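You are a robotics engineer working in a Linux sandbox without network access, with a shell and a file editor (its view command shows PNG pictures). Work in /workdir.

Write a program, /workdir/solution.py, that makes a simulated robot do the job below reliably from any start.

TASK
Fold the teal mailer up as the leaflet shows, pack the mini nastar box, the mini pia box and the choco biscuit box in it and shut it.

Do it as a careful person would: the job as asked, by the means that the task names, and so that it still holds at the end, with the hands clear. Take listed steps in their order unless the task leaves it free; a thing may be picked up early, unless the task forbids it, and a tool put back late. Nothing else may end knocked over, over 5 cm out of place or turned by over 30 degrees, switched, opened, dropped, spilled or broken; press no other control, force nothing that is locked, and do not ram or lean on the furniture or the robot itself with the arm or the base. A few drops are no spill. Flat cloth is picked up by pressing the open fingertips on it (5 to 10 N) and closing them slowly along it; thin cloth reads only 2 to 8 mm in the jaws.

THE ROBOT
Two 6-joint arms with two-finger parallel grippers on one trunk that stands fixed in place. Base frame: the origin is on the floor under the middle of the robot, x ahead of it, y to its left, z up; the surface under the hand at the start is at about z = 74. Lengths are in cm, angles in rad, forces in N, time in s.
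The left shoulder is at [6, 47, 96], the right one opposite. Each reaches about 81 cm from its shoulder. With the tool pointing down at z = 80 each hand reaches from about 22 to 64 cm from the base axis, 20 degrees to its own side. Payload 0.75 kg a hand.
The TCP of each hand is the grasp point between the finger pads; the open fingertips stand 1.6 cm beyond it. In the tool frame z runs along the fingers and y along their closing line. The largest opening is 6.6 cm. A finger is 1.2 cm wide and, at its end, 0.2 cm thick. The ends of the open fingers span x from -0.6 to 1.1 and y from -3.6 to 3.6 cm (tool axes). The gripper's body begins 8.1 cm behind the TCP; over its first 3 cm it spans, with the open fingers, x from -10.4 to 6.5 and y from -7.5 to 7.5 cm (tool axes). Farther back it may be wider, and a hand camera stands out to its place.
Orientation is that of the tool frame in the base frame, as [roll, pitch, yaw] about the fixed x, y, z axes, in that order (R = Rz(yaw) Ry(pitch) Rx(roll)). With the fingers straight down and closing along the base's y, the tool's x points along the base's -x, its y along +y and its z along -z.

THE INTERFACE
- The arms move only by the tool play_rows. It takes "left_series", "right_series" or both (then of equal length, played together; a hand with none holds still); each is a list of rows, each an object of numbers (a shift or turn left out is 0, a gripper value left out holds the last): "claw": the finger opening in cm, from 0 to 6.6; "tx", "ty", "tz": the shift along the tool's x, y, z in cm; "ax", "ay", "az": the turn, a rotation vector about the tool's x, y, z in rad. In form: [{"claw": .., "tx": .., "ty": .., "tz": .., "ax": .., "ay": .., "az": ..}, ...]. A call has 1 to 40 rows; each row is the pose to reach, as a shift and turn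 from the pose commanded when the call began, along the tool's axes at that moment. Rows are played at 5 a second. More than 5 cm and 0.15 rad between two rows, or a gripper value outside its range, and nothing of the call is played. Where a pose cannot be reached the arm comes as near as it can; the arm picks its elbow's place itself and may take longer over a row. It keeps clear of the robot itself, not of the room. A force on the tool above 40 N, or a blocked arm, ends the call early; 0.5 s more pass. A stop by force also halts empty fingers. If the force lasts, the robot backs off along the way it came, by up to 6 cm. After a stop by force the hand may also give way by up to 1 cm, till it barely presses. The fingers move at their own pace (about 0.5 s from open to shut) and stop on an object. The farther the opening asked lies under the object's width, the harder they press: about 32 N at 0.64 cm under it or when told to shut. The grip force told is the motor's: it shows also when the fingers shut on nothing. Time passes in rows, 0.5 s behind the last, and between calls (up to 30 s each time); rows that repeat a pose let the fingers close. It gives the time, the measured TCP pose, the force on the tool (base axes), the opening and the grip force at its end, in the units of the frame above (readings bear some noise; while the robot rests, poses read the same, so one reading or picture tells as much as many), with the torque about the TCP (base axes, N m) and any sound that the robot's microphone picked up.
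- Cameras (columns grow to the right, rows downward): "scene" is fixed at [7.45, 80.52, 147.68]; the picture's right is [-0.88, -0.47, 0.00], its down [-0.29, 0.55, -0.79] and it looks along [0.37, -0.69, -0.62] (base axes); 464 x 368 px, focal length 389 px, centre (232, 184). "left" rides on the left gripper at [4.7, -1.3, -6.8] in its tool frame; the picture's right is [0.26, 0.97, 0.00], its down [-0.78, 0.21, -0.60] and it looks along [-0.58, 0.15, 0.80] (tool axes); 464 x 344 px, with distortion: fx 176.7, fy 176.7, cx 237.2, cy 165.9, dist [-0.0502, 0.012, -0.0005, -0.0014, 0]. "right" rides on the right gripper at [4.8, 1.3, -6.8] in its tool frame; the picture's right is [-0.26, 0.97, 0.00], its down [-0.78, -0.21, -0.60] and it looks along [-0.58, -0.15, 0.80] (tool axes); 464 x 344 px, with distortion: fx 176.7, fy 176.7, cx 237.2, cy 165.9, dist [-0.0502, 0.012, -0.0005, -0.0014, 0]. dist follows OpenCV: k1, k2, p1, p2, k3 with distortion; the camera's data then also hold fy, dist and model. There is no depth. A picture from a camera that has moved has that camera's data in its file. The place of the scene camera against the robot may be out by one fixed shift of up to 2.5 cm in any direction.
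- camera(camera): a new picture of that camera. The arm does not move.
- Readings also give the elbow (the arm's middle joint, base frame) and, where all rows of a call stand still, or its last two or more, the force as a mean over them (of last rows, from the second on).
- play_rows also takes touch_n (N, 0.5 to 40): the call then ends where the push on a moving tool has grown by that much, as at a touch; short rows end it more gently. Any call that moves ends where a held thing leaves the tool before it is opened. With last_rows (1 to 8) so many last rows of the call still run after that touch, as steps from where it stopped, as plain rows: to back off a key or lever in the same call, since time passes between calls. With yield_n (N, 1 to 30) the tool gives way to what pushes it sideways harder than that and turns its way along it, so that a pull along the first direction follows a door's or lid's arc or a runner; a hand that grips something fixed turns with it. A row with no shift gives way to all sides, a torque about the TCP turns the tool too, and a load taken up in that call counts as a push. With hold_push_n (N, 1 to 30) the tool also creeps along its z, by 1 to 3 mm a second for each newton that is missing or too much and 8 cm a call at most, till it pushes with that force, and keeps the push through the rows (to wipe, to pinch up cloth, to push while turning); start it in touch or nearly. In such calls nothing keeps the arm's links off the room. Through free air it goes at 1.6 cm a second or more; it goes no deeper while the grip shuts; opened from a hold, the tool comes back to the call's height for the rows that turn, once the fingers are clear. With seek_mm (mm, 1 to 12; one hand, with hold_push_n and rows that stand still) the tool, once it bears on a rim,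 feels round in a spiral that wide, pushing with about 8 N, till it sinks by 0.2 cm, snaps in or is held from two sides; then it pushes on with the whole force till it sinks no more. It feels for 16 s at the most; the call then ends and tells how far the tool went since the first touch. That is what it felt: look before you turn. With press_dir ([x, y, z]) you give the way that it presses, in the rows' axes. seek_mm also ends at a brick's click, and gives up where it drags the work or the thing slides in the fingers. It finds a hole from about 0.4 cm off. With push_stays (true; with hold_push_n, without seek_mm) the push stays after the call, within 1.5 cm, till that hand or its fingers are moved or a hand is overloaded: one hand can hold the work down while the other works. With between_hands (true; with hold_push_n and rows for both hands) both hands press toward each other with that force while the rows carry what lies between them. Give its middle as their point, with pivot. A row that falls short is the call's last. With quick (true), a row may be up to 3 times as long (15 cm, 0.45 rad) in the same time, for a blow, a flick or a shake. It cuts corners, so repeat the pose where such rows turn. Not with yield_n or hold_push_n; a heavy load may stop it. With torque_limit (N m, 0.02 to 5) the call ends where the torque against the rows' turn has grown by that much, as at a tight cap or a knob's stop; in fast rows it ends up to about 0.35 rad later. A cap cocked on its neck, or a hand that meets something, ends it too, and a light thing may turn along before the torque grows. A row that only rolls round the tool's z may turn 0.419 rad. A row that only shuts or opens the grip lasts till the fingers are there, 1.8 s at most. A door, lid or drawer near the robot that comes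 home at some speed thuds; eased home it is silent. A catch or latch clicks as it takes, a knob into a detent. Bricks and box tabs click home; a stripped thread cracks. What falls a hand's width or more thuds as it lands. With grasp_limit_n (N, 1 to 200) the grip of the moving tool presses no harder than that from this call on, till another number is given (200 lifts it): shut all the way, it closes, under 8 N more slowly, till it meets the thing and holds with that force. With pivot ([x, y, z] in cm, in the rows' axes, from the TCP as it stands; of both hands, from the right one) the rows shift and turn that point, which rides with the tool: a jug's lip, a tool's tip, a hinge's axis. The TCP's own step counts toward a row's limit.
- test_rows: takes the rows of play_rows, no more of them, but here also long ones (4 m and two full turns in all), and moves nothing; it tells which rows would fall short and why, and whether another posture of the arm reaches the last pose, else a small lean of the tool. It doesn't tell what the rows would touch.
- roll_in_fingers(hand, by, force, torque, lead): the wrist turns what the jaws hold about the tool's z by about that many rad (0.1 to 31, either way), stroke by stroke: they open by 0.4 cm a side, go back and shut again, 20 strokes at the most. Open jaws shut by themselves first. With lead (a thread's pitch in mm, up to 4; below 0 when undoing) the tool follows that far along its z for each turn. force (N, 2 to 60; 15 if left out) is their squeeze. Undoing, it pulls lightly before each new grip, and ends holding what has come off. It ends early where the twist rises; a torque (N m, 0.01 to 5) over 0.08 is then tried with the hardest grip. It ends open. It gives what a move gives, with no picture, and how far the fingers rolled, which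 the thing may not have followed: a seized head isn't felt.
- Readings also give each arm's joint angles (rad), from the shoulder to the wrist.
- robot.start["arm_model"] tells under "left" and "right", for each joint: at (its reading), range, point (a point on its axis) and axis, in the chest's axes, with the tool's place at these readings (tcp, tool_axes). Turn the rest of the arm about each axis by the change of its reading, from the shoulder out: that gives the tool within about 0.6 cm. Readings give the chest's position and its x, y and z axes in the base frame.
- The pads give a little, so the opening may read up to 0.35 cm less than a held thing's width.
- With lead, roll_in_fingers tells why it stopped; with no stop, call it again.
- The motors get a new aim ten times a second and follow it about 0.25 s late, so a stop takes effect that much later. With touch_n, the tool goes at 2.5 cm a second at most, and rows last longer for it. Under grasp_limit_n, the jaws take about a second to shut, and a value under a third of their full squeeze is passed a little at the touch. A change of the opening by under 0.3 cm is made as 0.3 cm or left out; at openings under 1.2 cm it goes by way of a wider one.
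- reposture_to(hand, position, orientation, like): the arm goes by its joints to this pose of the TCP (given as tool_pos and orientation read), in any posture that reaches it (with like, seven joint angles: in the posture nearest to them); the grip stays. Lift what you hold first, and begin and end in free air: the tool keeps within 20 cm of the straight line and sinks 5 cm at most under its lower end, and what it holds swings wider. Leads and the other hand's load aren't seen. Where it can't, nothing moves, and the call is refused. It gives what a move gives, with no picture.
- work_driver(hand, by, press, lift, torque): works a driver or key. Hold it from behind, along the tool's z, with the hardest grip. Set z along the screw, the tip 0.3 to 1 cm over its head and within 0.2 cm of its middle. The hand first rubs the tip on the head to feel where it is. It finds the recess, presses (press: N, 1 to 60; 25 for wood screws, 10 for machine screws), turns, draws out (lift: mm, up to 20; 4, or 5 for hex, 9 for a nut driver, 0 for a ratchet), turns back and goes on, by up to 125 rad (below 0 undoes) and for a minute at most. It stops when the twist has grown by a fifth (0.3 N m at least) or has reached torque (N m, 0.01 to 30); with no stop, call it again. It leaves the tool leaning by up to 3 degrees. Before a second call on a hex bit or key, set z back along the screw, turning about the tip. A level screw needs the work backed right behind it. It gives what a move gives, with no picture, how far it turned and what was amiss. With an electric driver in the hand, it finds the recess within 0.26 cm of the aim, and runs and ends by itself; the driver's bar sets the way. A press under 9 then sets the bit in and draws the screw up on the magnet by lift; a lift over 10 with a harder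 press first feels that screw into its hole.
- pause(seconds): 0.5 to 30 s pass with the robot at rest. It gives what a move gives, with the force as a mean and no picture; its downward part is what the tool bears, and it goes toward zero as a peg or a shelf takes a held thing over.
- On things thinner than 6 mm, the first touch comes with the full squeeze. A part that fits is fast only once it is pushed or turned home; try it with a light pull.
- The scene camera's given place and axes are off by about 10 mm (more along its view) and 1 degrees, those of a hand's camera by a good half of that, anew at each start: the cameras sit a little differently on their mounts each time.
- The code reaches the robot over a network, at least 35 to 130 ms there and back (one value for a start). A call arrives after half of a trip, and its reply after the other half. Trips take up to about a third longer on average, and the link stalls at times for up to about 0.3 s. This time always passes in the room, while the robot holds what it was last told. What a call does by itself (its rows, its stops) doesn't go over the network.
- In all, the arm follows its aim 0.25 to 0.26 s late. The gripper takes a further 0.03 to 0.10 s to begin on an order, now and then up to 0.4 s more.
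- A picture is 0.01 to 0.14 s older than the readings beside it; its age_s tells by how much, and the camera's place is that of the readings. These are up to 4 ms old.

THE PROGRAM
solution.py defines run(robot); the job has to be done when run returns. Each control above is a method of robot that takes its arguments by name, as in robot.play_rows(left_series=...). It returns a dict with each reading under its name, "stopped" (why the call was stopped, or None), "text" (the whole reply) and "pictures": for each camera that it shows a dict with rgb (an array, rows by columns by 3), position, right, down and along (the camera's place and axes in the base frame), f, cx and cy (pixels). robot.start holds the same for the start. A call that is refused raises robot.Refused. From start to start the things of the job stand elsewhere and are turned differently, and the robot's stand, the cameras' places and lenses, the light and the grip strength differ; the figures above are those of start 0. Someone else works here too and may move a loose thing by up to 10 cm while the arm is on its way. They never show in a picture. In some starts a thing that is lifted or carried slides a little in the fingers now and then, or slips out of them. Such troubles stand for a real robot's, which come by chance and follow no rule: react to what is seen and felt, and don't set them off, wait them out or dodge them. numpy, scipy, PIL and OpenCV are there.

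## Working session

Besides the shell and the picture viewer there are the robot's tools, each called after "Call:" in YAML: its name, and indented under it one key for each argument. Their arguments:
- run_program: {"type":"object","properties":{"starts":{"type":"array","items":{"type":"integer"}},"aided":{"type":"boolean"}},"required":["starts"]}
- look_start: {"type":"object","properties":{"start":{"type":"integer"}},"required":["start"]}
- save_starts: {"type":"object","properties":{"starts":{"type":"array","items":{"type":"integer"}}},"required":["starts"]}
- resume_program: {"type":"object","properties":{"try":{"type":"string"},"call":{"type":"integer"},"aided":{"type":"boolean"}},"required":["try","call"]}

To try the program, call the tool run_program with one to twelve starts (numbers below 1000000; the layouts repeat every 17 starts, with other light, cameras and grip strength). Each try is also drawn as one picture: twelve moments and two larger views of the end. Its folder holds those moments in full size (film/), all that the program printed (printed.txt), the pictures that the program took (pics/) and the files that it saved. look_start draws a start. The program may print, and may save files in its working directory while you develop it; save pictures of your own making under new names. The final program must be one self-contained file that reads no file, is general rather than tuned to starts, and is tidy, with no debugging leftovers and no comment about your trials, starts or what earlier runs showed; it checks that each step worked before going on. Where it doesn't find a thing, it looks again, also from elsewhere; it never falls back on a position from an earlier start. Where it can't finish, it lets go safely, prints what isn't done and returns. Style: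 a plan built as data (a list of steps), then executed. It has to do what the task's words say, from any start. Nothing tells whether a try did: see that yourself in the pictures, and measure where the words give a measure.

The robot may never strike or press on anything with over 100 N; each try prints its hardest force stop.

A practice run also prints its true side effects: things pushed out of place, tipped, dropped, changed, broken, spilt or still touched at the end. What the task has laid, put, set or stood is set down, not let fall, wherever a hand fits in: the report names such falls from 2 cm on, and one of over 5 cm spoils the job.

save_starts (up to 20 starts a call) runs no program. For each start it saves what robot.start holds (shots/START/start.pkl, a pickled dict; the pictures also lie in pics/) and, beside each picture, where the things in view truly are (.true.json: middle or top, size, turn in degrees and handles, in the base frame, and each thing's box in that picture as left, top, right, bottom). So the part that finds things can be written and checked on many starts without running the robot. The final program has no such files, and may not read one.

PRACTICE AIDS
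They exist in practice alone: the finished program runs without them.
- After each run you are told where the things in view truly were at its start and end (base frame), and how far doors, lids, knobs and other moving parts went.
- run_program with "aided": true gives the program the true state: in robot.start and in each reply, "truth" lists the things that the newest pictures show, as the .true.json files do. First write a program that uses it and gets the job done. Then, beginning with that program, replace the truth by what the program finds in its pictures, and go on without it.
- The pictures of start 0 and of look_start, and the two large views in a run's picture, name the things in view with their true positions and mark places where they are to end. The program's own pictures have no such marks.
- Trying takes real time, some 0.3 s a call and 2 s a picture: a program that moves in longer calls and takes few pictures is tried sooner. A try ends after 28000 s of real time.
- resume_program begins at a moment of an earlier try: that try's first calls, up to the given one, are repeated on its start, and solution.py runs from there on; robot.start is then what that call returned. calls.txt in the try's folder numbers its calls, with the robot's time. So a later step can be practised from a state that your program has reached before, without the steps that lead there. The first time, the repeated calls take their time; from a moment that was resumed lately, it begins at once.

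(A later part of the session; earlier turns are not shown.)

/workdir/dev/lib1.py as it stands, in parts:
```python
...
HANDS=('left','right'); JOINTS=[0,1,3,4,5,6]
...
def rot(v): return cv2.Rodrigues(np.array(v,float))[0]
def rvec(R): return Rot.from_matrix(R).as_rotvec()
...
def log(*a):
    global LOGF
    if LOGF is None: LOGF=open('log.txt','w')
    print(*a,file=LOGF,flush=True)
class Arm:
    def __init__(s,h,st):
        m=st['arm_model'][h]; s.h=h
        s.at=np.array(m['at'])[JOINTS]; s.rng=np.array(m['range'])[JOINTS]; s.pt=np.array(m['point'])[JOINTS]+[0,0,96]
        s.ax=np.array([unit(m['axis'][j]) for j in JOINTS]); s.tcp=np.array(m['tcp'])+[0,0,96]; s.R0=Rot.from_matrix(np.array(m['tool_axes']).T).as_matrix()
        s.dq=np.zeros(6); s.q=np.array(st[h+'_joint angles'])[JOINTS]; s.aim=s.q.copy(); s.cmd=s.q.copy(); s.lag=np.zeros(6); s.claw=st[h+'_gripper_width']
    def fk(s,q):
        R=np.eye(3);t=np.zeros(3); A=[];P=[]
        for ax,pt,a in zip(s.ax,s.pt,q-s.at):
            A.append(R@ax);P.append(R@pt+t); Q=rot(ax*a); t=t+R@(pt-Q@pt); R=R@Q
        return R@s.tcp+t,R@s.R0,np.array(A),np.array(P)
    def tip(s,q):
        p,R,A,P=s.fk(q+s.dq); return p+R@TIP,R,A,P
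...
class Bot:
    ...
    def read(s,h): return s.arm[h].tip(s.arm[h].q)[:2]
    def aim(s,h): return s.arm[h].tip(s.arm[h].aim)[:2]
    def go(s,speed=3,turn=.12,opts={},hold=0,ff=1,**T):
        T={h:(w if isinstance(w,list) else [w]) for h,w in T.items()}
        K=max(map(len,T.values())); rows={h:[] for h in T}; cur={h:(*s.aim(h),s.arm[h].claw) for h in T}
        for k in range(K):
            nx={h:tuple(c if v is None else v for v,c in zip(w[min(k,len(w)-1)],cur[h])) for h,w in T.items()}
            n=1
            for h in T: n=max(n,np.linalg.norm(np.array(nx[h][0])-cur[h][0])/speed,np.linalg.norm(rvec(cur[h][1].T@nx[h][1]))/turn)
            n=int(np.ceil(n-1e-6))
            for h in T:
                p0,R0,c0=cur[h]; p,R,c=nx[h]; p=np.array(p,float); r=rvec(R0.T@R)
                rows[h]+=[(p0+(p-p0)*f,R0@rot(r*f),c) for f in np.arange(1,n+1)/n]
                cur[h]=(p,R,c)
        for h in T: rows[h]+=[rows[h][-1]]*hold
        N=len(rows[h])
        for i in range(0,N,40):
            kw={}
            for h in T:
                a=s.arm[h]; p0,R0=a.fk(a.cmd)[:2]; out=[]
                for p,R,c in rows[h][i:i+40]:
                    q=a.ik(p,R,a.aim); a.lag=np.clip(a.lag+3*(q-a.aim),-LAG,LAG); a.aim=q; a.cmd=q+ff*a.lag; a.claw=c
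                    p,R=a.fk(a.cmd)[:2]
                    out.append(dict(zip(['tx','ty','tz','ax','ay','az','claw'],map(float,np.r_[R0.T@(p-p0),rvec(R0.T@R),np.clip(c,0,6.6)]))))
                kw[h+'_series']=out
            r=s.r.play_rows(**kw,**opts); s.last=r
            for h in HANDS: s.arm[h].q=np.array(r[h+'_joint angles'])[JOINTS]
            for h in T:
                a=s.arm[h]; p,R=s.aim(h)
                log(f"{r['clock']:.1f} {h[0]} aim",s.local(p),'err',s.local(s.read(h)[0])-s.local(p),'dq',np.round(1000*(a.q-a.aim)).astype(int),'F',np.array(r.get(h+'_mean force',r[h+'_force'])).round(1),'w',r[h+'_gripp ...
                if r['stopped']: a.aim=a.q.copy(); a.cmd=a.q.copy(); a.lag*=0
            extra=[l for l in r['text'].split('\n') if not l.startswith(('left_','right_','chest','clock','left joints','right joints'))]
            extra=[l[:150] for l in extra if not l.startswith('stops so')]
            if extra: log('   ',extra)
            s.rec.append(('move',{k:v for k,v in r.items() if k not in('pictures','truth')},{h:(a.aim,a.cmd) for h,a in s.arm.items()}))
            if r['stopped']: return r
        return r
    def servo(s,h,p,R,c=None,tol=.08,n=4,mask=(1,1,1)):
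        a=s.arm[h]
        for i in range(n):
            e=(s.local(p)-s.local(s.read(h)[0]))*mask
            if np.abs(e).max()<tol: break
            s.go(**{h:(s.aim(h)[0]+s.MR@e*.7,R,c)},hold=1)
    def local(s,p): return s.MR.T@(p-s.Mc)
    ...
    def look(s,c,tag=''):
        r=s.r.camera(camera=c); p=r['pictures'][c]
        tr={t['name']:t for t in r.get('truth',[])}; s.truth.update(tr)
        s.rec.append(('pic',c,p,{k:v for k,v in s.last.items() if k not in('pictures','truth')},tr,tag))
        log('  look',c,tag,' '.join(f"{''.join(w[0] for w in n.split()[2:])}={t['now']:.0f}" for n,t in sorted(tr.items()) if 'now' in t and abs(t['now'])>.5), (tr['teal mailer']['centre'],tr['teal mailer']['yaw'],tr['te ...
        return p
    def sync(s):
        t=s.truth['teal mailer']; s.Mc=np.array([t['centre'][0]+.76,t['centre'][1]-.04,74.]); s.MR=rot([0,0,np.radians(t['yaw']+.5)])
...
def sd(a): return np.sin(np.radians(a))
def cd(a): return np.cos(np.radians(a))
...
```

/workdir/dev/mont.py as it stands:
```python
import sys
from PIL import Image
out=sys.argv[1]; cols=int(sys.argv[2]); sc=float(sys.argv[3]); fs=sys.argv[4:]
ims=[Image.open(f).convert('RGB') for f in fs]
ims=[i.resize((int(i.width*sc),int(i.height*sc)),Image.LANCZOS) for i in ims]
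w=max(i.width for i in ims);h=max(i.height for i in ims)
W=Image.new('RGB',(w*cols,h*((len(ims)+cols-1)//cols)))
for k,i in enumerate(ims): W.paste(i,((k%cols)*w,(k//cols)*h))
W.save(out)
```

Call:
run_program:
  starts: [5]
  aided: true

```text
start 5: the program ran to its end; ended at 26 s after 32 calls; force stops 0; side effects: post box is still touched; post box front is still touched; picture: runs/007_start5/film.png
truly, at the start (base frame, cm): teal mailer middle [34.9, 5.8, 74.1], turned -82.0 degrees; mini nastar box middle [22.4, 25.3, 74.8], turned 104.0 degrees; teal mailer inside top [35.2, 5.9, 74.3], turned -82.0 degrees; mini pia box middle [34.4, -26.7, 74.8], turned 109.0 degrees; choco biscuit box middle [61.8, -10.9, 74.8], turned -160.0 degrees; teal mailer left back ear middle [41.6, 17.5, 74.1], turned to 0.0 degrees (shut 90.0, open 0.0); teal mailer left outer wall middle [33.1, 18.2, 74.1], turned to -0.0 degrees (shut 90.0, open 0.0); teal mailer left wall top middle [32.5, 22.1, 74.1], turned to 0.0 degrees (shut 90.0, open 0.0); teal mailer back wall middle [43.3, 7.0, 74.1], turned to -0.0 degrees (shut 90.0, open 0.0); teal mailer left inner wall middle [32.0, 26.0, 74.1], turned to 0.0 degrees (shut 90.0, open 0.0); teal mailer left lid wing middle [50.0, 18.4, 74.1], turned to 0.0 degrees (shut 90.0, open 0.0); teal mailer left front ear middle [25.0, 15.1, 74.1], turned to -0.0 degrees (shut 90.0, open 0.0); teal mailer right wall top middle [37.2, -10.5, 74.1], turned to 0.0 degrees (shut 90.0, open 0.0); teal mailer right inner wall middle [37.8, -14.4, 74.1], turned to 0.0 degrees (shut 90.0, open 0.0); teal mailer right outer wall middle [36.6, -6.6, 74.1], turned to -0.0 degrees (shut 90.0, open 0.0); teal mailer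 right front ear middle [28.1, -5.9, 74.1], turned to -0.0 degrees (shut 90.0, open 0.0)
truly, at the end (base frame, cm): teal mailer middle [34.9, 5.6, 74.2], turned -82.0 degrees; mini nastar box middle [22.4, 25.3, 74.8], turned 104.0 degrees; teal mailer inside top [35.3, 5.7, 74.3], turned -82.0 degrees; mini pia box middle [34.4, -26.7, 74.8], turned 109.0 degrees; choco biscuit box middle [61.8, -10.9, 74.8], turned -160.0 degrees; teal mailer front wall middle [26.5, 4.4, 74.1], turned to -0.0 degrees (shut 90.0, open 0.0); teal mailer left front ear middle [25.1, 14.9, 74.2], turned to 0.0 degrees (shut 90.0, open 0.0); teal mailer right front ear middle [28.2, -6.2, 74.2], turned to 0.0 degrees (shut 90.0, open 0.0); teal mailer left outer wall middle [33.1, 18.0, 74.2], turned to 0.0 degrees (shut 90.0, open 0.0); teal mailer right outer wall middle [36.8, -6.8, 74.2], turned to -0.0 degrees (shut 90.0, open 0.0); teal mailer right wall top middle [37.4, -10.7, 74.2], turned to -0.0 degrees (shut 90.0, open 0.0); teal mailer right inner wall middle [37.9, -14.5, 74.2], turned to -0.0 degrees (shut 90.0, open 0.0); teal mailer back wall middle [43.4, 6.9, 74.2], turned to -0.0 degrees (shut 90.0, open 0.0); teal mailer left wall top middle [32.5, 21.9, 74.2], turned to -0.0 degrees (shut 90.0, open 0.0); teal mailer left back ear middle [41.7, 17.4, 74.2], turned to 0.0 degrees (shut 90.0, open 0.0); teal mailer left inner wall middle [32.0, 25.8, 74.2], turned to -0.0 degrees (shut 90.0, open 0.0)
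truly, parts that move: teal mailer left back ear turns from 90 (shut) to 0 (open) degrees: 0 at the start, 0 to 0 on the way, 0 at the end; teal mailer left outer wall turns from 90 (shut) to 0 (open) degrees: -0 at the start, -0 to -0 on the way, 0 at the end; teal mailer left wall top turns from 90 (shut) to 0 (open) degrees: 0 at the start, 0 to 0 on the way, -0 at the end; teal mailer back wall turns from 90 (shut) to 0 (open) degrees: -0 at the start, -0 to -0 on the way, -0 at the end; teal mailer left inner wall turns from 90 (shut) to 0 (open) degrees: 0 at the start, 0 to 0 on the way, -0 at the end; teal mailer left lid wing turns from 90 (shut) to 0 (open) degrees: 0 at the start, 0 to 0 on the way, 0 at the end; teal mailer left front ear turns from 90 (shut) to 0 (open) degrees: -0 at the start, -0 to -0 on the way, 0 at the end; teal mailer right wall top turns from 90 (shut) to 0 (open) degrees: 0 at the start, 0 to 0 on the way, -0 at the end
```

```bash
cd /workdir; R=$(ls -d runs/* | tail -1); cut -c1-200 $R/log.txt | tail -n +7; python3 dev/mont.py m.png 4 0.9 $(ls $R/pics/*.png | tail -n +6 | head -8)
```

```text
9.6 l aim [-2.6 -6.  -1. ] err [0.77 0.11 1.52] dq [  2 -30  -9 -20  16  20] F [-2.8  7.2 27.8] w 6.61 
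  look right   ([34.9, 5.6, 74.2], -82.0, 0)
10.7 r aim [13.64 -8.06  0.2 ] err [-0.13  0.12  0.07] dq [  2   0  -8 -14  -2  15] F [-3.6 -4.5  3.6] w 0.0 
11.7 r aim [13.56 -8.1   0.09] err [-0.16  0.16  0.04] dq [  2   2 -10 -14  -3  15] F [-2.9 -4.4  4.3] w 0.0 
12.7 r aim [13.11 -8.1   0.11] err [-0.09  0.18 -0.01] dq [  1   2  -8 -12  -3  17] F [-4.7 -4.4  2.5] w 0.0 
  look right   ([34.9, 5.6, 74.2], -82.0, 0)
13.8 r aim [12.66 -8.1   0.13] err [0.18 0.19 0.01] dq [ -5  -1  -3 -16  -2  15] F [-5.1 -9.6  6.3] w 0.0 
  look right   ([34.9, 5.6, 74.2], -82.0, 0)
14.9 r aim [12.21 -8.1   0.15] err [ 0.56  0.13 -0.08] dq [-13  -3   4 -25   2  15] F [-10.4 -17.7  11.4] w 0.0 
  look right   ([34.9, 5.6, 74.2], -82.0, 0)
15.8 r aim [12.2  -8.1   0.48] err [ 0.51  0.26 -0.21] dq [-10   1   2 -12  -6   5] F [ 0.5 -2.6 -4.6] w 0.0 
  look right 5  ([34.9, 5.6, 74.2], -82.0, 0)
16.7 r aim [12.16 -8.1   0.8 ] err [ 0.09 -0.07 -0.22] dq [ 2  3  0 -7 -6  4] F [-1.1 -2.1 -5.1] w 0.0 
  look right 10  ([34.9, 5.6, 74.2], -82.0, 0)
17.8 r aim [11.99 -8.1   1.42] err [ 0.08  0.1  -0.21] dq [-1  5 -4 -8 -4  7] F [-0.5 -1.4 -4.7] w 0.0 
  look right 20  ([34.9, 5.6, 74.2], -82.0, 0)
19.0 r aim [11.71 -8.1   2.01] err [-0.04  0.15 -0.15] dq [  0   6  -8 -10  -3  13] F [ 0.4 -0.4 -4.7] w 0.0 
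  look right 30  ([34.9, 5.6, 74.2], -82.0, 0)
20.3 r aim [11.12 -8.1   2.78] err [-0.02  0.13 -0.11] dq [ 0  4 -3  4 -5 -6] F [-0.1 -2.5 -4.9] w 0.0 
  look right 45  ([34.9, 5.6, 74.2], -82.0, 0)
21.6 r aim [10.36 -8.1   3.37] err [-0.11  0.2  -0.07] dq [ 1  5 -5  7 -5 -8] F [-0.6 -1.9 -4.5] w 0.0 
  look right 60  ([34.9, 5.6, 74.2], -82.0, 0)
22.9 r aim [ 9.46 -8.1   3.74] err [ 0.16  0.18 -0.18] dq [ -4   4  -3 -10  -3   5] F [-1.1 -2.  -4.5] w 0.0 
  look right 75  ([34.9, 5.6, 74.2], -82.0, 0)
24.2 r aim [ 8.5  -8.1   3.87] err [ 0.11  0.11 -0.08] dq [ -2   1  -2 -10  -2   3] F [-4.2 -6.   3.1] w 0.0 
  look right 90  ([34.9, 5.6, 74.2], -82.0, 0)
25.6 r aim [13. -8.  9.] err [ 0.04  0.02 -0.03] dq [-2  1  1  6  1 -6] F [ 4.   5.  -4.2] w 0.0 
  look right free  ([34.9, 5.6, 74.2], -82.0, 0)
  look scene   ([34.9, 5.6, 74.2], -82.0, 0)
```

View /workdir/m.png

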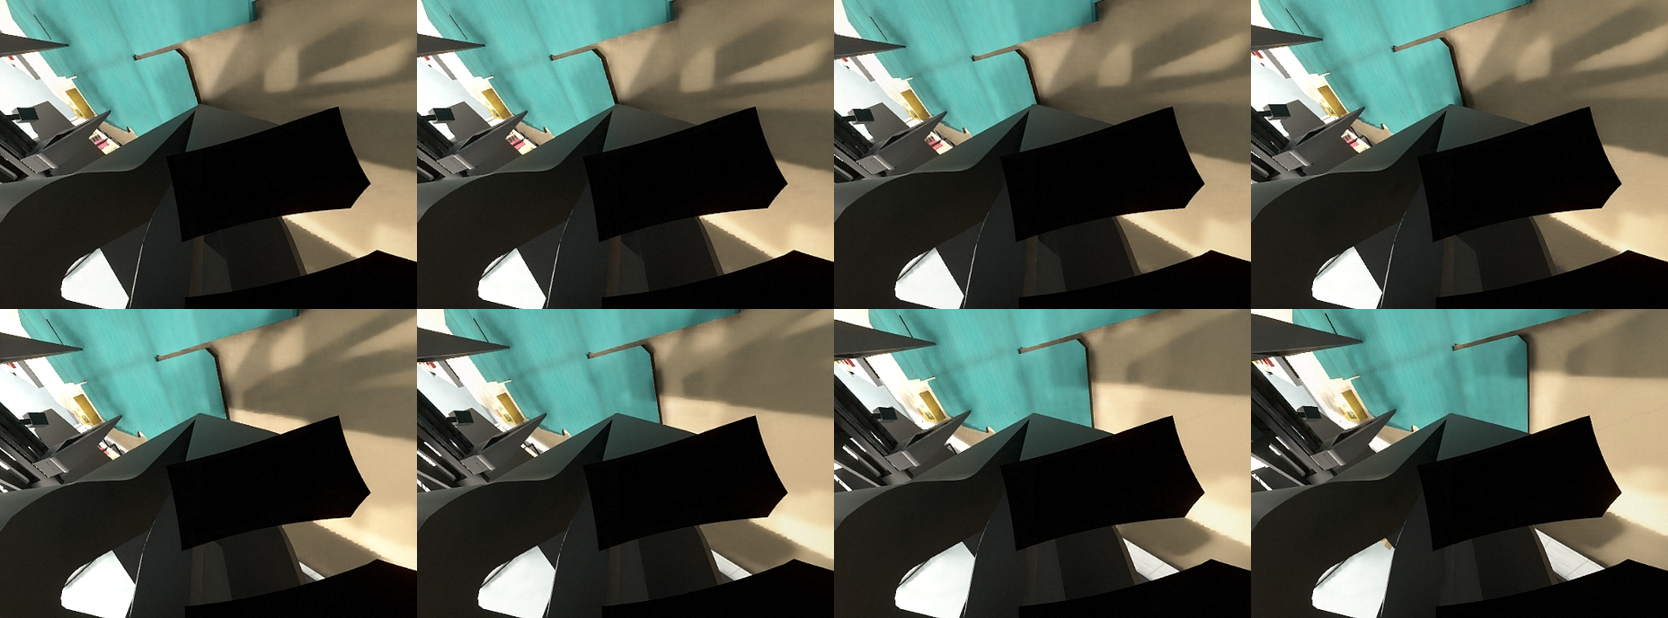

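```bash
cd /workdir/dev; cat > a6.py <<'E'
exec(open('lib1.py').read())
import matplotlib
E
python3 a6.py 2>&1 | tail -1; cat > a6.py <<'E'
exec(open('lib1.py').read())
st=pickle.load(open('../shots/5/start.pkl','rb'))
for h in HANDS:
    a=Arm(h,st); X=[];Y=[]
    for run_ in('005','006','007'):
        for r in pickle.load(open(f'../runs/{run_}_start5/rec.pkl','rb')):
            if r[0]!='move': continue
            s=r[1]
            if s['stopped']: break
            q=np.array(s[h+'_joint angles'])[JOINTS]; cmd=r[2][h][1]
            p,R,A,P=a.fk(q); Jm=np.vstack([np.cross(A,p-P).T/100,A.T])
            X.append(q-cmd); Y.append(Jm.T@np.r_[s[h+'_force'],s[h+'_moment']])
    X=np.array(X);Y=np.array(Y)
    for j in range(6):
        c=np.polyfit(X[:,j],Y[:,j],1); print(h,j,c,'resid',(Y[:,j]-np.polyval(c,X[:,j])).std().round(2),'range',Y[:,j].min().round(2),Y[:,j].max().round(2))
    if h=='right':
        for x,y in list(zip(X,Y))[-20:]: print(np.round(x*1000).astype(int),y)
E
python3 a6.py; grep -A22 "^clock: 14.9" ../runs/007_start5/printed.txt | head; python3 -c "
import pickle
r=[x for x in pickle.load(open('../runs/005_start5/rec.pkl','rb')) if x[0]=='move' and x[1]['stopped']]
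print(r[1][1]['text'])"
```

```text
ModuleNotFoundError: No module named 'matplotlib'
left 0 [49.37 -0.14] resid 0.28 range -0.75 0.79
left 1 [238.33  -0.35] resid 0.5 range -10.84 -0.83
left 2 [235.43   1.12] resid 0.52 range -3.35 1.23
left 3 [-6.6   0.26] resid 0.2 range -0.15 0.59
left 4 [85.74 -0.33] resid 0.34 range -0.56 1.49
left 5 [ 4.59 -0.05] resid 0.03 range -0.03 0.15
right 0 [62.68  0.22] resid 0.58 range -2.67 0.84
right 1 [123.23   0.39] resid 0.82 range -6.8 2.85
right 2 [198.75   1.32] resid 0.71 range -1.81 5.84
right 3 [ 4.43 -0.36] resid 0.26 range -1.42 0.24
right 4 [123.73   0.03] resid 0.62 range -1.41 2.29
right 5 [ 3.76 -0.04] resid 0.05 range -0.17 0.11
[ -5 -10   7   3  -2  -9] [ 0.    0.07  2.02 -0.54  0.53 -0.09]
[  3  18 -17   1  -5  -5] [-1.02  1.64 -0.97  0.09 -1.26 -0.02]
[ -4  13 -11  -7   6 -10] [-1.35  1.07 -1.74  0.06 -1.41 -0.17]
[ -2 -12  -4 -30   0  31] [ 0.65 -0.42  1.58 -0.33  0.82  0.04]
[ -2 -10   0 -18   1  23] [ 0.3  -0.88  1.15 -0.27  0.63  0.03]
[ -2 -10   0 -18   1  22] [ 0.23 -0.38  1.79 -0.36  0.59  0.09]
[ -3 -11   0 -17   2  22] [ 0.33 -0.35  1.66 -0.38  0.61  0.04]
[ -2  -9  -2 -17   1  22] [ 0.12 -0.75  1.29 -0.3   0.62  0.03]
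[-4 -9  0 -9  1 10] [ 0.84  0.16  2.09 -0.55  0.69 -0.06]
[ -9 -12   5 -13   1   8] [-0.23 -0.68  2.92 -0.72  0.68 -0.03]
[-17 -14  12 -22   6   8] [-0.1  -0.91  5.84 -1.42  1.28  0.  ]
[-15  12   6  -9  -3  -2] [-0.7   2.26  1.58 -0.47 -0.68 -0.08]
[-3 14  1 -4 -2 -3] [-0.07  2.56  1.96 -0.52 -0.56 -0.07]
[-5 16  0 -5 -1  0] [-0.13  2.22  1.53 -0.41 -0.5  -0.05]
[-4 17  0 -7  1  6] [-0.16  2.05  1.08 -0.32 -0.4  -0.05]
[ -4  15   5   7  -1 -13] [-0.43  2.42  1.85 -0.52 -0.43 -0.08]
[ -4  16   3  10  -1 -15] [-0.13  2.3   1.81 -0.45 -0.25 -0.02]
[-8 13  5 -7  1 -2] [ 0.02  2.31  1.91 -0.49 -0.22 -0.06]
[ -6 -10   6  -7   1  -4] [ 0.51 -0.27  2.03 -0.45  0.85 -0.04]
[  2  12  -7   9  -2 -13] [-0.41  0.96 -1.37  0.24 -1.01 -0.06]
clock: 18.6
left_tool_pos: [34.95, 7.6, 75.49]
left_orientation: [-2.709, -0.017, -3.032]
left_force: [0.4, 1.1, 0.6]
left_moment: [-0.02, -0.08, -0.01]
left_gripper_width: 0.0
left_grasp_force: 26.0
left_joint angles: [0.831, 0.639, 0.0, 1.801, 0.661, 0.438, 0.375]
left_elbow: [21.28, 30.31, 116.51]
right_tool_pos: [29.28, -10.65, 76.05]
right_orientation: [-2.405, -0.028, 0.213]
right_force: [0.6, 1.1, 0.0]
right_moment: [0.05, 0.04, 0.03]
right_gripper_width: 0.0
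right_grasp_force: 26.3
right_joint angles: [0.733, 0.579, 0.0, 2.107, 1.557, 0.609, 2.239]
right_elbow: [21.91, -32.7, 117.79]
right joints allow a turn about the tool's z of: [0.698, -5.236]
chest position: [0.0, -0.0, 96.01]
chest axes: [[1.0, 0.0001, 0.0], [-0.0001, 1.0, 0.0], [0.0, 0.0, 1.0]]
stops so far: 2, the hardest at 48 N
stopped in row 3 (right hand): the force on the tool passed its limit at 48 N (the readings are from after the stop); the commanded pose is now the measured one
```

```bash
cd /workdir; python3 - <<'E'
s=open('dev/lib1.py').read()
s=s.replace("LAG=","KP=np.array([45,250,227,78,100,10.4])\nLAG=")
s=s.replace("s.claw=st[h+'_gripper_width']","s.claw=st[h+'_gripper_width']; s.push=np.zeros(3)")
s=s.replace("T={h:(w if isinstance(w,list) else [w]) for h,w in T.items()}","T={h:[(tuple(x)+(None,)*4)[:4] for x in (w if isinstance(w,list) else [w])] for h,w in T.items()}")
s=s.replace("cur={h:(*s.aim(h),s.arm[h].claw) for h in T}","cur={h:(*s.aim(h),s.arm[h].claw,s.arm[h].push) for h in T}")
s=s.replace("p0,R0,c0=cur[h]; p,R,c=nx[h]; p=np.array(p,float); r=rvec(R0.T@R)","p0,R0,c0,f0=cur[h]; p,R,c,f1=nx[h]; p=np.array(p,float); f1=np.array(f1,float); r=rvec(R0.T@R)")
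s=s.replace("R0@rot(r*f),c) for","R0@rot(r*f),c,f0+(f1-f0)*f) for").replace("cur[h]=(p,R,c)","cur[h]=(p,R,c,f1)")
s=s.replace("for p,R,c in rows[h][i:i+40]:","for p,R,c,f in rows[h][i:i+40]:")
s=s.replace("a.cmd=q+ff*a.lag; a.claw=c","a.claw=c; a.push=f\n                    pt,_,A,Pn=a.tip(q); a.cmd=q+ff*a.lag+np.cross(A,pt-Pn)@(s.MR@f)/100/KP")
s=s.replace("a.lag*=0","a.lag*=0; a.push=np.zeros(3)")
s=s.replace("""n=max(n,np.linalg.norm(np.array(nx[h][0])-cur[h][0])/speed,""","""n=max(n,np.linalg.norm(np.array(nx[h][3])-cur[h][3])/3,np.linalg.norm(np.array(nx[h][0])-cur[h][0])/speed,""")
open('dev/lib1.py','w').write(s)
E
cat > dev/e2.py <<'E'
def main(b):
    P,F=b.P,b.F
    RL=F([sd(25),0,-cd(25)],[0,1,0])
    RR=F([-cd(50),0,-sd(50)],[0,0,-1])
    b.go(left=(P(-2,-6,10),RL,6.6),right=(P(14,-8,10),RR,0))
    b.go(left=(P(-2,-6,2),RL,6.6),right=(P(14,-8,2),RR,0))
    b.go(left=(P(-2,-6,.4),RL,6.6),right=(P(14,-8,.5),RR,0),speed=.5)
    b.go(left=(P(-2,-6,.4),RL,6.6,(0,0,-18)),hold=2)
    b.look('right'); b.sync()
    b.servo('right',P(13.4,-8,.15),RR,n=3)
    p0=b.local(b.aim('right')[0])
    p0=p0+[-.7,0,0.02]
    b.go(right=(P(*p0),RR,0),speed=.3); b.look('right')
    b.go(right=(P(*p0),RR,0,(-7,0,0)),speed=.3); b.look('right')
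    for a in(5,10,20,30,45,60,75,90):
        b.go(right=(P(8.5+(p0[0]-8.5)*cd(a),p0[1],p0[2]+(p0[0]-8.5)*sd(a)),RR,0,(-7*cd(a),0,-7*sd(a))),speed=.4); b.look('right',a)
    b.go(right=(P(13,-8,9),RR,0,(0,0,0))); b.look('right','free'); b.look('scene')
E
cat dev/lib1.py dev/e2.py > solution.py
```

```text
(no output)
```

Call:
run_program:
  starts: [5]
  aided: true

```text
start 5: the program ran to its end; ended at 26 s after 30 calls; force stops 0; side effects: post box is still touched; post box front is still touched; picture: runs/008_start5/film.png
truly, at the start (base frame, cm): teal mailer middle [34.9, 5.8, 74.1], turned -82.0 degrees; mini nastar box middle [22.4, 25.3, 74.8], turned 104.0 degrees; teal mailer inside top [35.2, 5.9, 74.3], turned -82.0 degrees; mini pia box middle [34.4, -26.7, 74.8], turned 109.0 degrees; choco biscuit box middle [61.8, -10.9, 74.8], turned -160.0 degrees; teal mailer left back ear middle [41.6, 17.5, 74.1], turned to 0.0 degrees (shut 90.0, open 0.0); teal mailer left outer wall middle [33.1, 18.2, 74.1], turned to -0.0 degrees (shut 90.0, open 0.0); teal mailer left wall top middle [32.5, 22.1, 74.1], turned to 0.0 degrees (shut 90.0, open 0.0); teal mailer back wall middle [43.3, 7.0, 74.1], turned to -0.0 degrees (shut 90.0, open 0.0); teal mailer left inner wall middle [32.0, 26.0, 74.1], turned to 0.0 degrees (shut 90.0, open 0.0); teal mailer left lid wing middle [50.0, 18.4, 74.1], turned to 0.0 degrees (shut 90.0, open 0.0); teal mailer left front ear middle [25.0, 15.1, 74.1], turned to -0.0 degrees (shut 90.0, open 0.0); teal mailer right wall top middle [37.2, -10.5, 74.1], turned to 0.0 degrees (shut 90.0, open 0.0); teal mailer right inner wall middle [37.8, -14.4, 74.1], turned to 0.0 degrees (shut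 90.0, open 0.0); teal mailer right outer wall middle [36.6, -6.6, 74.1], turned to -0.0 degrees (shut 90.0, open 0.0); teal mailer right front ear middle [28.1, -5.9, 74.1], turned to -0.0 degrees (shut 90.0, open 0.0)
truly, at the end (base frame, cm): teal mailer middle [35.0, 5.6, 74.1], turned -81.0 degrees; mini nastar box middle [22.4, 25.3, 74.8], turned 104.0 degrees; teal mailer inside top [35.4, 5.7, 74.3], turned -81.0 degrees; mini pia box middle [34.4, -26.7, 74.8], turned 109.0 degrees; choco biscuit box middle [61.8, -10.9, 74.8], turned -160.0 degrees; teal mailer front wall middle [26.5, 4.3, 74.1], turned to -0.0 degrees (shut 90.0, open 0.0); teal mailer left front ear middle [25.1, 14.9, 74.2], turned to 0.0 degrees (shut 90.0, open 0.0); teal mailer right front ear middle [28.3, -6.2, 74.1], turned to 0.0 degrees (shut 90.0, open 0.0); teal mailer left outer wall middle [33.1, 18.0, 74.1], turned to 0.0 degrees (shut 90.0, open 0.0); teal mailer right outer wall middle [36.8, -6.8, 74.2], turned to -0.0 degrees (shut 90.0, open 0.0); teal mailer right wall top middle [37.4, -10.7, 74.2], turned to 0.0 degrees (shut 90.0, open 0.0); teal mailer right inner wall middle [38.0, -14.6, 74.2], turned to -0.0 degrees (shut 90.0, open 0.0); teal mailer back wall middle [43.4, 6.9, 74.1], turned to -0.0 degrees (shut 90.0, open 0.0); teal mailer left wall top middle [32.5, 21.9, 74.2], turned to -0.0 degrees (shut 90.0, open 0.0); teal mailer left back ear middle [41.7, 17.4, 74.2], turned to 0.0 degrees (shut 90.0, open 0.0); teal mailer left inner wall middle [31.9, 25.7, 74.2], turned to -0.0 degrees (shut 90.0, open 0.0)
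truly, parts that move: teal mailer left back ear turns from 90 (shut) to 0 (open) degrees: 0 at the start, 0 to 0 on the way, 0 at the end; teal mailer left outer wall turns from 90 (shut) to 0 (open) degrees: -0 at the start, -0 to -0 on the way, 0 at the end; teal mailer left wall top turns from 90 (shut) to 0 (open) degrees: 0 at the start, 0 to 0 on the way, -0 at the end; teal mailer back wall turns from 90 (shut) to 0 (open) degrees: -0 at the start, -0 to -0 on the way, -0 at the end; teal mailer left inner wall turns from 90 (shut) to 0 (open) degrees: 0 at the start, 0 to 0 on the way, -0 at the end; teal mailer left lid wing turns from 90 (shut) to 0 (open) degrees: 0 at the start, 0 to 0 on the way, 0 at the end; teal mailer left front ear turns from 90 (shut) to 0 (open) degrees: -0 at the start, -0 to -0 on the way, 0 at the end; teal mailer right wall top turns from 90 (shut) to 0 (open) degrees: 0 at the start, 0 to 0 on the way, 0 at the end
```

```bash
cd /workdir; R=$(ls -d runs/* | tail -1); cut -c1-200 $R/log.txt | tail -n +7; python3 dev/mont.py m.png 4 0.9 $(ls $R/pics/*.png | tail -n +6 | head -8)
```

```text
10.6 l aim [-2.  -6.   0.4] err [0.15 0.01 0.15] dq [ 2 -2 -2 -1 -2  2] F [-1.3  2.8 24.1] w 6.59 
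  look right   ([35.0, 5.6, 74.2], -81.0, 0)
11.7 r aim [13.53 -8.22  0.24] err [-0.13  0.2   0.05] dq [ 4  0 -5  0 -9  5] F [-3.3 -4.8  4.1] w 0.0 
12.7 r aim [13.53 -8.2   0.14] err [-0.11  0.14 -0.01] dq [ 4  0 -5 -4 -9  5] F [-3.4 -3.8  5. ] w 0.0 
13.9 r aim [12.83 -8.2   0.16] err [-0.12  0.17 -0.03] dq [ 2  3 -7 -5 -4  8] F [-4.8 -6.8  4.2] w 0.0 
  look right   ([35.0, 5.6, 74.2], -81.0, 0)
15.2 r aim [12.83 -8.2   0.16] err [-0.14  0.18 -0.02] dq [ 4  2 -7 -5 -8  6] F [ -1.5 -14.4   4.3] w 0.0 
  look right   ([35.0, 5.6, 74.2], -81.0, 0)
16.1 r aim [12.82 -8.2   0.54] err [-0.17  0.19 -0.16] dq [  3   7 -11  -7  -6   2] F [ 5.1 -6.9 -1.1] w 0.0 
  look right 5 rfe=3 ([35.0, 5.6, 74.2], -81.0, 0)
17.0 r aim [12.77 -8.2   0.92] err [-0.13  0.19 -0.09] dq [  3   4  -6   4  -8 -11] F [ 7.8 -4.8 -5.6] w 0.0 
  look right 10 rfe=8 ([35.0, 5.6, 74.2], -81.0, 0)
18.1 r aim [12.57 -8.2   1.65] err [-1.43 -1.57 -0.13] dq [48  5 -5 -1 -1  0] F [-0.6 -1.3 -4.4] w 0.0 
  look right 20  ([35.0, 5.6, 74.2], -81.0, 0)
19.2 r aim [12.25 -8.2   2.33] err [-1.36 -1.22 -0.18] dq [ 40  10 -11   1   1  -5] F [-0.6 -1.7 -4.8] w 0.0 
  look right 30  ([35.0, 5.6, 74.1], -81.0, 0)
20.6 r aim [11.57 -8.2   3.23] err [-0.97 -1.13 -0.36] dq [34 10 -5 -1 -3 -2] F [-1.2 -2.3 -5.3] w 0.0 
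  look right 45  ([35.0, 5.6, 74.1], -81.0, 0)
21.9 r aim [10.67 -8.2   3.92] err [-0.41 -0.87 -0.7 ] dq [21 15  0  0 -5 -3] F [-0.2 -1.3 -4.4] w 0.0 
  look right 60  ([35.0, 5.6, 74.1], -81.0, 0)
23.2 r aim [ 9.62 -8.2   4.35] err [-0.04 -0.58 -0.8 ] dq [ 13  14   1 -11  -9   5] F [-1.5 -2.2 -2.9] w 0.0 
  look right 75  ([35.0, 5.6, 74.1], -81.0, 0)
24.5 r aim [ 8.5 -8.2  4.5] err [ 0.5  -0.25 -1.08] dq [ -1  18   5 -10  -7   1] F [-2.9 -5.2  2.4] w 0.0 
  look right 90  ([35.0, 5.6, 74.1], -81.0, 0)
25.8 r aim [13. -8.  9.] err [ 0.05  0.02 -0.01] dq [ 0 -1  1  0 -2 -1] F [ 4.2  5.4 -3.9] w 0.0 
  look right free  ([35.0, 5.6, 74.1], -81.0, 0)
  look scene   ([35.0, 5.6, 74.1], -81.0, 0)
```

View /workdir/m.png

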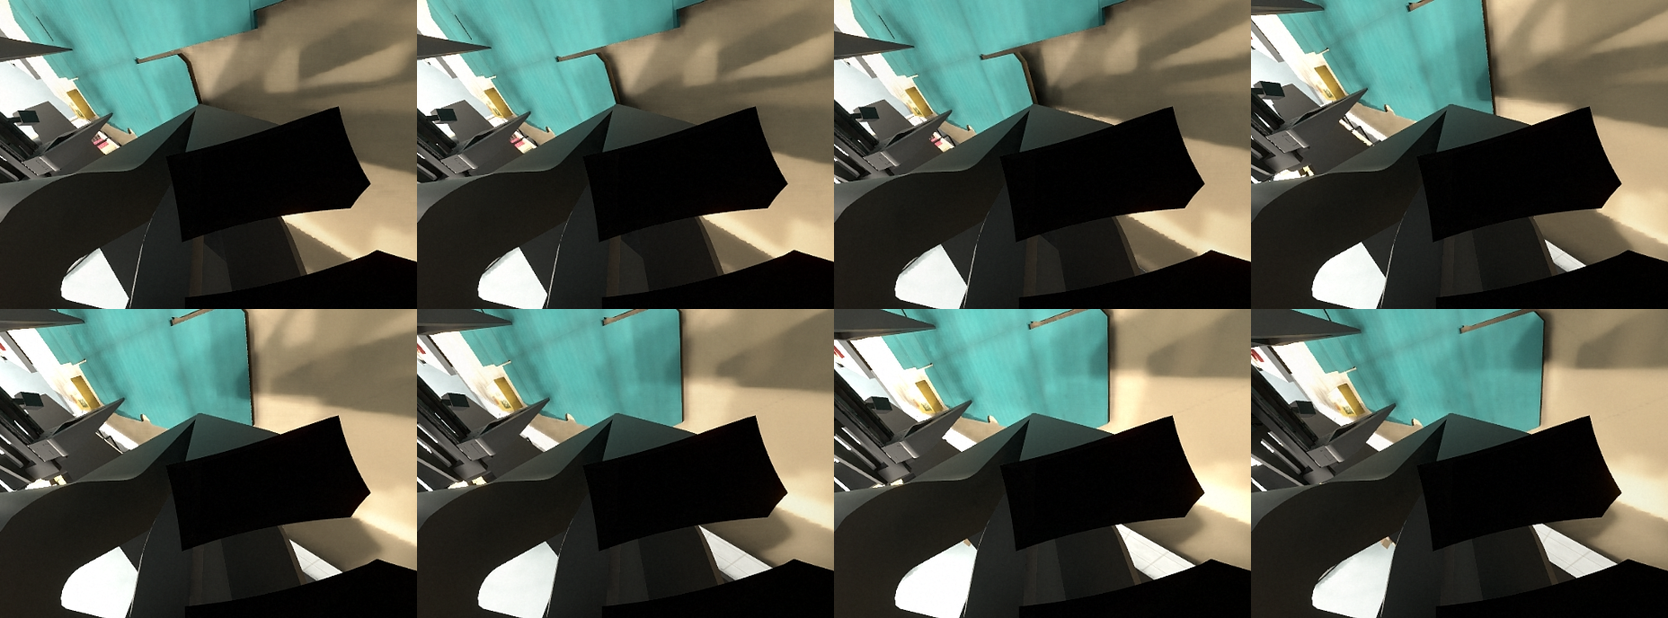

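```bash
cd /workdir; sed -i 's/KP=np.array(\[45,/KP=np.array([75,/' dev/lib1.py
cat > dev/e2.py <<'E'
def main(b):
    P,F=b.P,b.F
    RL=F([sd(25),0,-cd(25)],[0,1,0])
    b.go(left=(P(-2,-6,10),RL,6.6),right=(P(14,-8,10),F([-cd(50),0,-sd(50)],[0,0,-1]),0))
    b.go(left=(P(-2,-6,2),RL,6.6))
    b.go(left=(P(-2,-6,.4),RL,6.6),speed=.5)
    b.go(left=(P(-2,-6,.4),RL,6.6,(0,0,-18)),hold=2)
    b.look('right'); b.sync()
    for al,w,f,top in((65,2.5,6,20),(50,2.5,6,35),(65,2.5,12,50),(75,2.5,6,70)):
        log('=====',al,w,f,top)
        RR=F([-cd(al),0,-sd(al)],[0,0,-1]); o=-RR[:,1]*w/2
        b.go(right=[(P(14,-8,5)+o,RR,w,(0,0,0)),(P(14,-8,1.5)+o,)],speed=2)
        b.go(right=[(P(13.8,-8,.15)+o,),(P(13,-8,.12)+o,)],speed=.3)
        b.go(right=(P(12.8,-8,.08)+o,RR,w,(-f,0,0)),speed=.3); b.look('right')
        p0=b.local(b.read('right')[0]-o); L=p0[0]-8.5
        b.go(right=[(P(8.5+L*cd(a),p0[1],p0[2]+L*sd(a))+o,RR,w,(-f*cd(a),0,-f*sd(a))) for a in np.linspace(0,top,int(top/12)+2)[1:]],speed=2); b.look('right',top)
        b.go(right=[(None,None,None,(0,0,0)),(P(14,-8,7)+o,)]); b.look('right','free')
    b.look('scene')
E
cat dev/lib1.py dev/e2.py > solution.py
```

```text
(no output)
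```

Call:
run_program:
  starts: [5]
  aided: true

```text
start 5: the program crashed; ended at 11 s after 6 calls; force stops 0; side effects: post box is still touched; post box front is still touched; picture: runs/009_start5/film.png
truly, at the start (base frame, cm): teal mailer middle [34.9, 5.8, 74.1], turned -82.0 degrees; mini nastar box middle [22.4, 25.3, 74.8], turned 104.0 degrees; teal mailer inside top [35.2, 5.9, 74.3], turned -82.0 degrees; mini pia box middle [34.4, -26.7, 74.8], turned 109.0 degrees; choco biscuit box middle [61.8, -10.9, 74.8], turned -160.0 degrees; teal mailer left back ear middle [41.6, 17.5, 74.1], turned to 0.0 degrees (shut 90.0, open 0.0); teal mailer left outer wall middle [33.1, 18.2, 74.1], turned to -0.0 degrees (shut 90.0, open 0.0); teal mailer left wall top middle [32.5, 22.1, 74.1], turned to 0.0 degrees (shut 90.0, open 0.0); teal mailer back wall middle [43.3, 7.0, 74.1], turned to -0.0 degrees (shut 90.0, open 0.0); teal mailer left inner wall middle [32.0, 26.0, 74.1], turned to 0.0 degrees (shut 90.0, open 0.0); teal mailer left lid wing middle [50.0, 18.4, 74.1], turned to 0.0 degrees (shut 90.0, open 0.0); teal mailer left front ear middle [25.0, 15.1, 74.1], turned to -0.0 degrees (shut 90.0, open 0.0); teal mailer right wall top middle [37.2, -10.5, 74.1], turned to 0.0 degrees (shut 90.0, open 0.0); teal mailer right inner wall middle [37.8, -14.4, 74.1], turned to 0.0 degrees (shut 90.0, open 0.0); teal mailer right outer wall middle [36.6, -6.6, 74.1], turned to -0.0 degrees (shut 90.0, open 0.0); teal mailer right front ear middle [28.1, -5.9, 74.1], turned to -0.0 degrees (shut 90.0, open 0.0)
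truly, at the end (base frame, cm): teal mailer middle [34.9, 5.7, 74.2], turned -82.0 degrees; mini nastar box middle [22.4, 25.3, 74.8], turned 104.0 degrees; teal mailer inside top [35.3, 5.7, 74.3], turned -82.0 degrees; mini pia box middle [34.4, -26.7, 74.8], turned 109.0 degrees; choco biscuit box middle [61.8, -10.9, 74.8], turned -160.0 degrees; teal mailer front wall middle [26.5, 4.4, 74.1], turned to -0.0 degrees (shut 90.0, open 0.0); teal mailer left front ear middle [25.1, 15.0, 74.2], turned to 0.0 degrees (shut 90.0, open 0.0); teal mailer left outer wall middle [33.1, 18.0, 74.2], turned to 0.0 degrees (shut 90.0, open 0.0); teal mailer right front ear middle [28.2, -6.1, 74.1], turned to 0.0 degrees (shut 90.0, open 0.0); teal mailer right wall top middle [37.4, -10.6, 74.2], turned to -0.0 degrees (shut 90.0, open 0.0); teal mailer right outer wall middle [36.8, -6.7, 74.2], turned to 0.0 degrees (shut 90.0, open 0.0); teal mailer back wall middle [43.4, 6.9, 74.2], turned to -0.0 degrees (shut 90.0, open 0.0); teal mailer right inner wall middle [37.9, -14.5, 74.2], turned to -0.0 degrees (shut 90.0, open 0.0); teal mailer left wall top middle [32.5, 22.0, 74.2], turned to -0.0 degrees (shut 90.0, open 0.0); teal mailer left back ear middle [41.7, 17.4, 74.2], turned to 0.0 degrees (shut 90.0, open 0.0); teal mailer left inner wall middle [32.0, 25.8, 74.2], turned to -0.0 degrees (shut 90.0, open 0.0)
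truly, parts that move: teal mailer left back ear turns from 90 (shut) to 0 (open) degrees: 0 at the start, 0 to 0 on the way, 0 at the end; teal mailer left outer wall turns from 90 (shut) to 0 (open) degrees: -0 at the start, -0 to -0 on the way, 0 at the end; teal mailer left wall top turns from 90 (shut) to 0 (open) degrees: 0 at the start, 0 to 0 on the way, -0 at the end; teal mailer back wall turns from 90 (shut) to 0 (open) degrees: -0 at the start, -0 to -0 on the way, -0 at the end; teal mailer left inner wall turns from 90 (shut) to 0 (open) degrees: 0 at the start, 0 to 0 on the way, -0 at the end; teal mailer left lid wing turns from 90 (shut) to 0 (open) degrees: 0 at the start, 0 to 0 on the way, 0 at the end; teal mailer left front ear turns from 90 (shut) to 0 (open) degrees: -0 at the start, -0 to -0 on the way, 0 at the end; teal mailer right wall top turns from 90 (shut) to 0 (open) degrees: 0 at the start, 0 to 0 on the way, -0 at the end
Traceback (most recent call last):
  File "solution.py", line 112, in run
    try: main(b)
         ~~~~^^^
  File "solution.py", line 125, in main
    b.go(right=[(P(14,-8,5)+o,RR,w,(0,0,0)),(P(14,-8,1.5)+o,)],speed=2)
    ~~~~^^^^^^^^^^^^^^^^^^^^^^^^^^^^^^^^^^^^^^^^^^^^^^^^^^^^^^^^^^^^^^^
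  File "solution.py", line 76, in go
    r=s.r.play_rows(**kw,**opts); s.last=r
Refused: row 3 steps farther than a row can; nothing moved
```

```bash
cd /workdir; R=$(ls -d runs/* | tail -1); cut -c1-200 $R/log.txt | tail -n +7; python3 dev/mont.py m.png 4 0.9 $(ls $R/pics/*.png | tail -n +5 | awk 'NR%3!=0' | head -8)
```

```text
===== 65 2.5 6 20
   IK MISS right [29.71 -8.59 81.02] [ 0.   -0.01 -0.01 -0.05  0.32 -0.57] [0.83 0.37 2.01 0.83 0.61 3.03]
   IK MISS right [29.65 -8.25 79.53] [ 0.03 -0.07 -0.04 -0.28  1.86 -4.02] [0.87 0.42 1.96 0.65 0.6  3.03]
   IK MISS right [29.65 -8.25 77.78] [ 0.02 -0.06 -0.03 -0.2   1.37 -2.98] [0.87 0.46 1.96 0.7  0.57 3.03]
   IK MISS right [29.65 -8.25 76.03] [ 0.01 -0.04 -0.02 -0.13  0.85 -1.83] [0.87 0.51 1.96 0.76 0.53 3.03]Traceback (most recent call last):
  File "/workdir/dev/mont.py", line 6, in <module>
    w=max(i.width for i in ims);h=max(i.height for i in ims)
ValueError: max() iterable argument is empty
```

View /workdir/m.png

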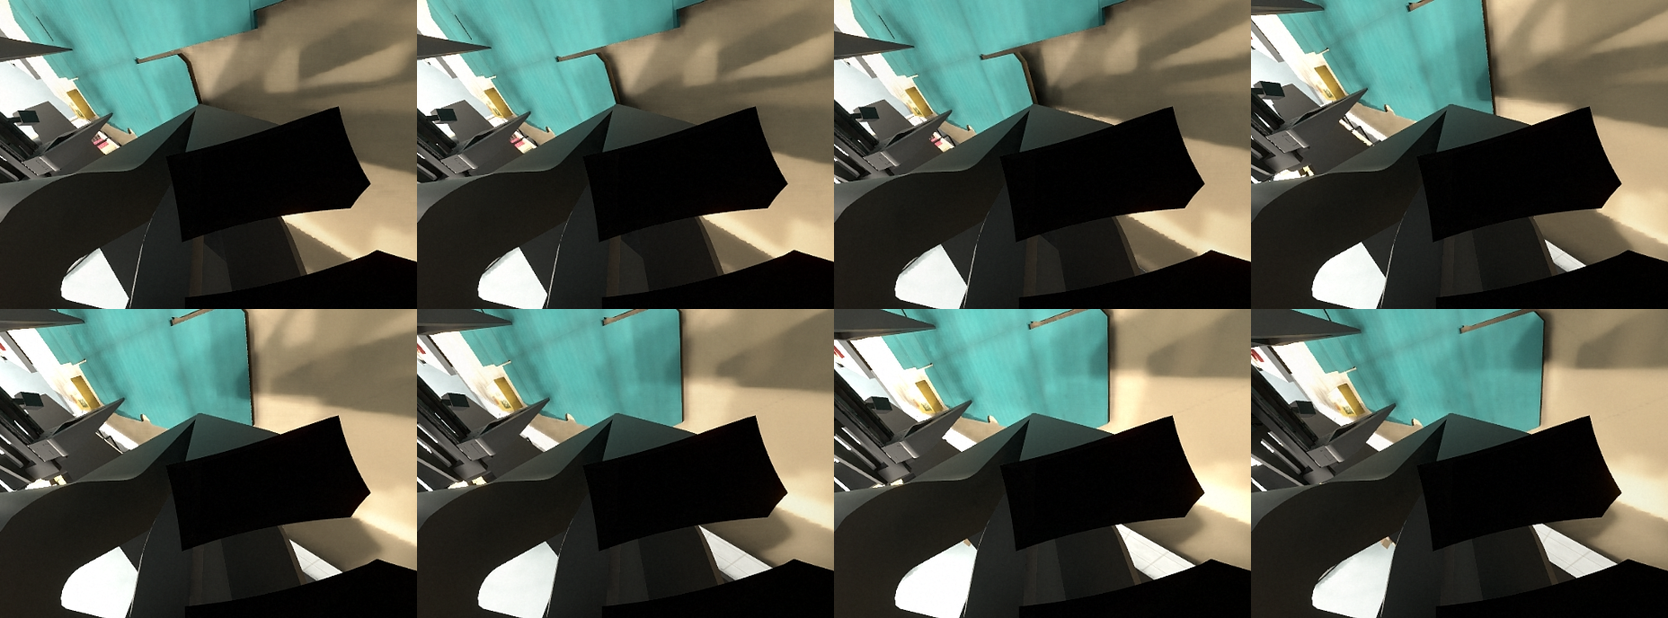

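```bash
cd /workdir; sed -i 's/\[0,0,-1\])/[0,0,1])/g; s/o=-RR\[:,1\]/o=RR[:,1]/' dev/e2.py
cat dev/lib1.py dev/e2.py > solution.py
```

```text
(no output)
```

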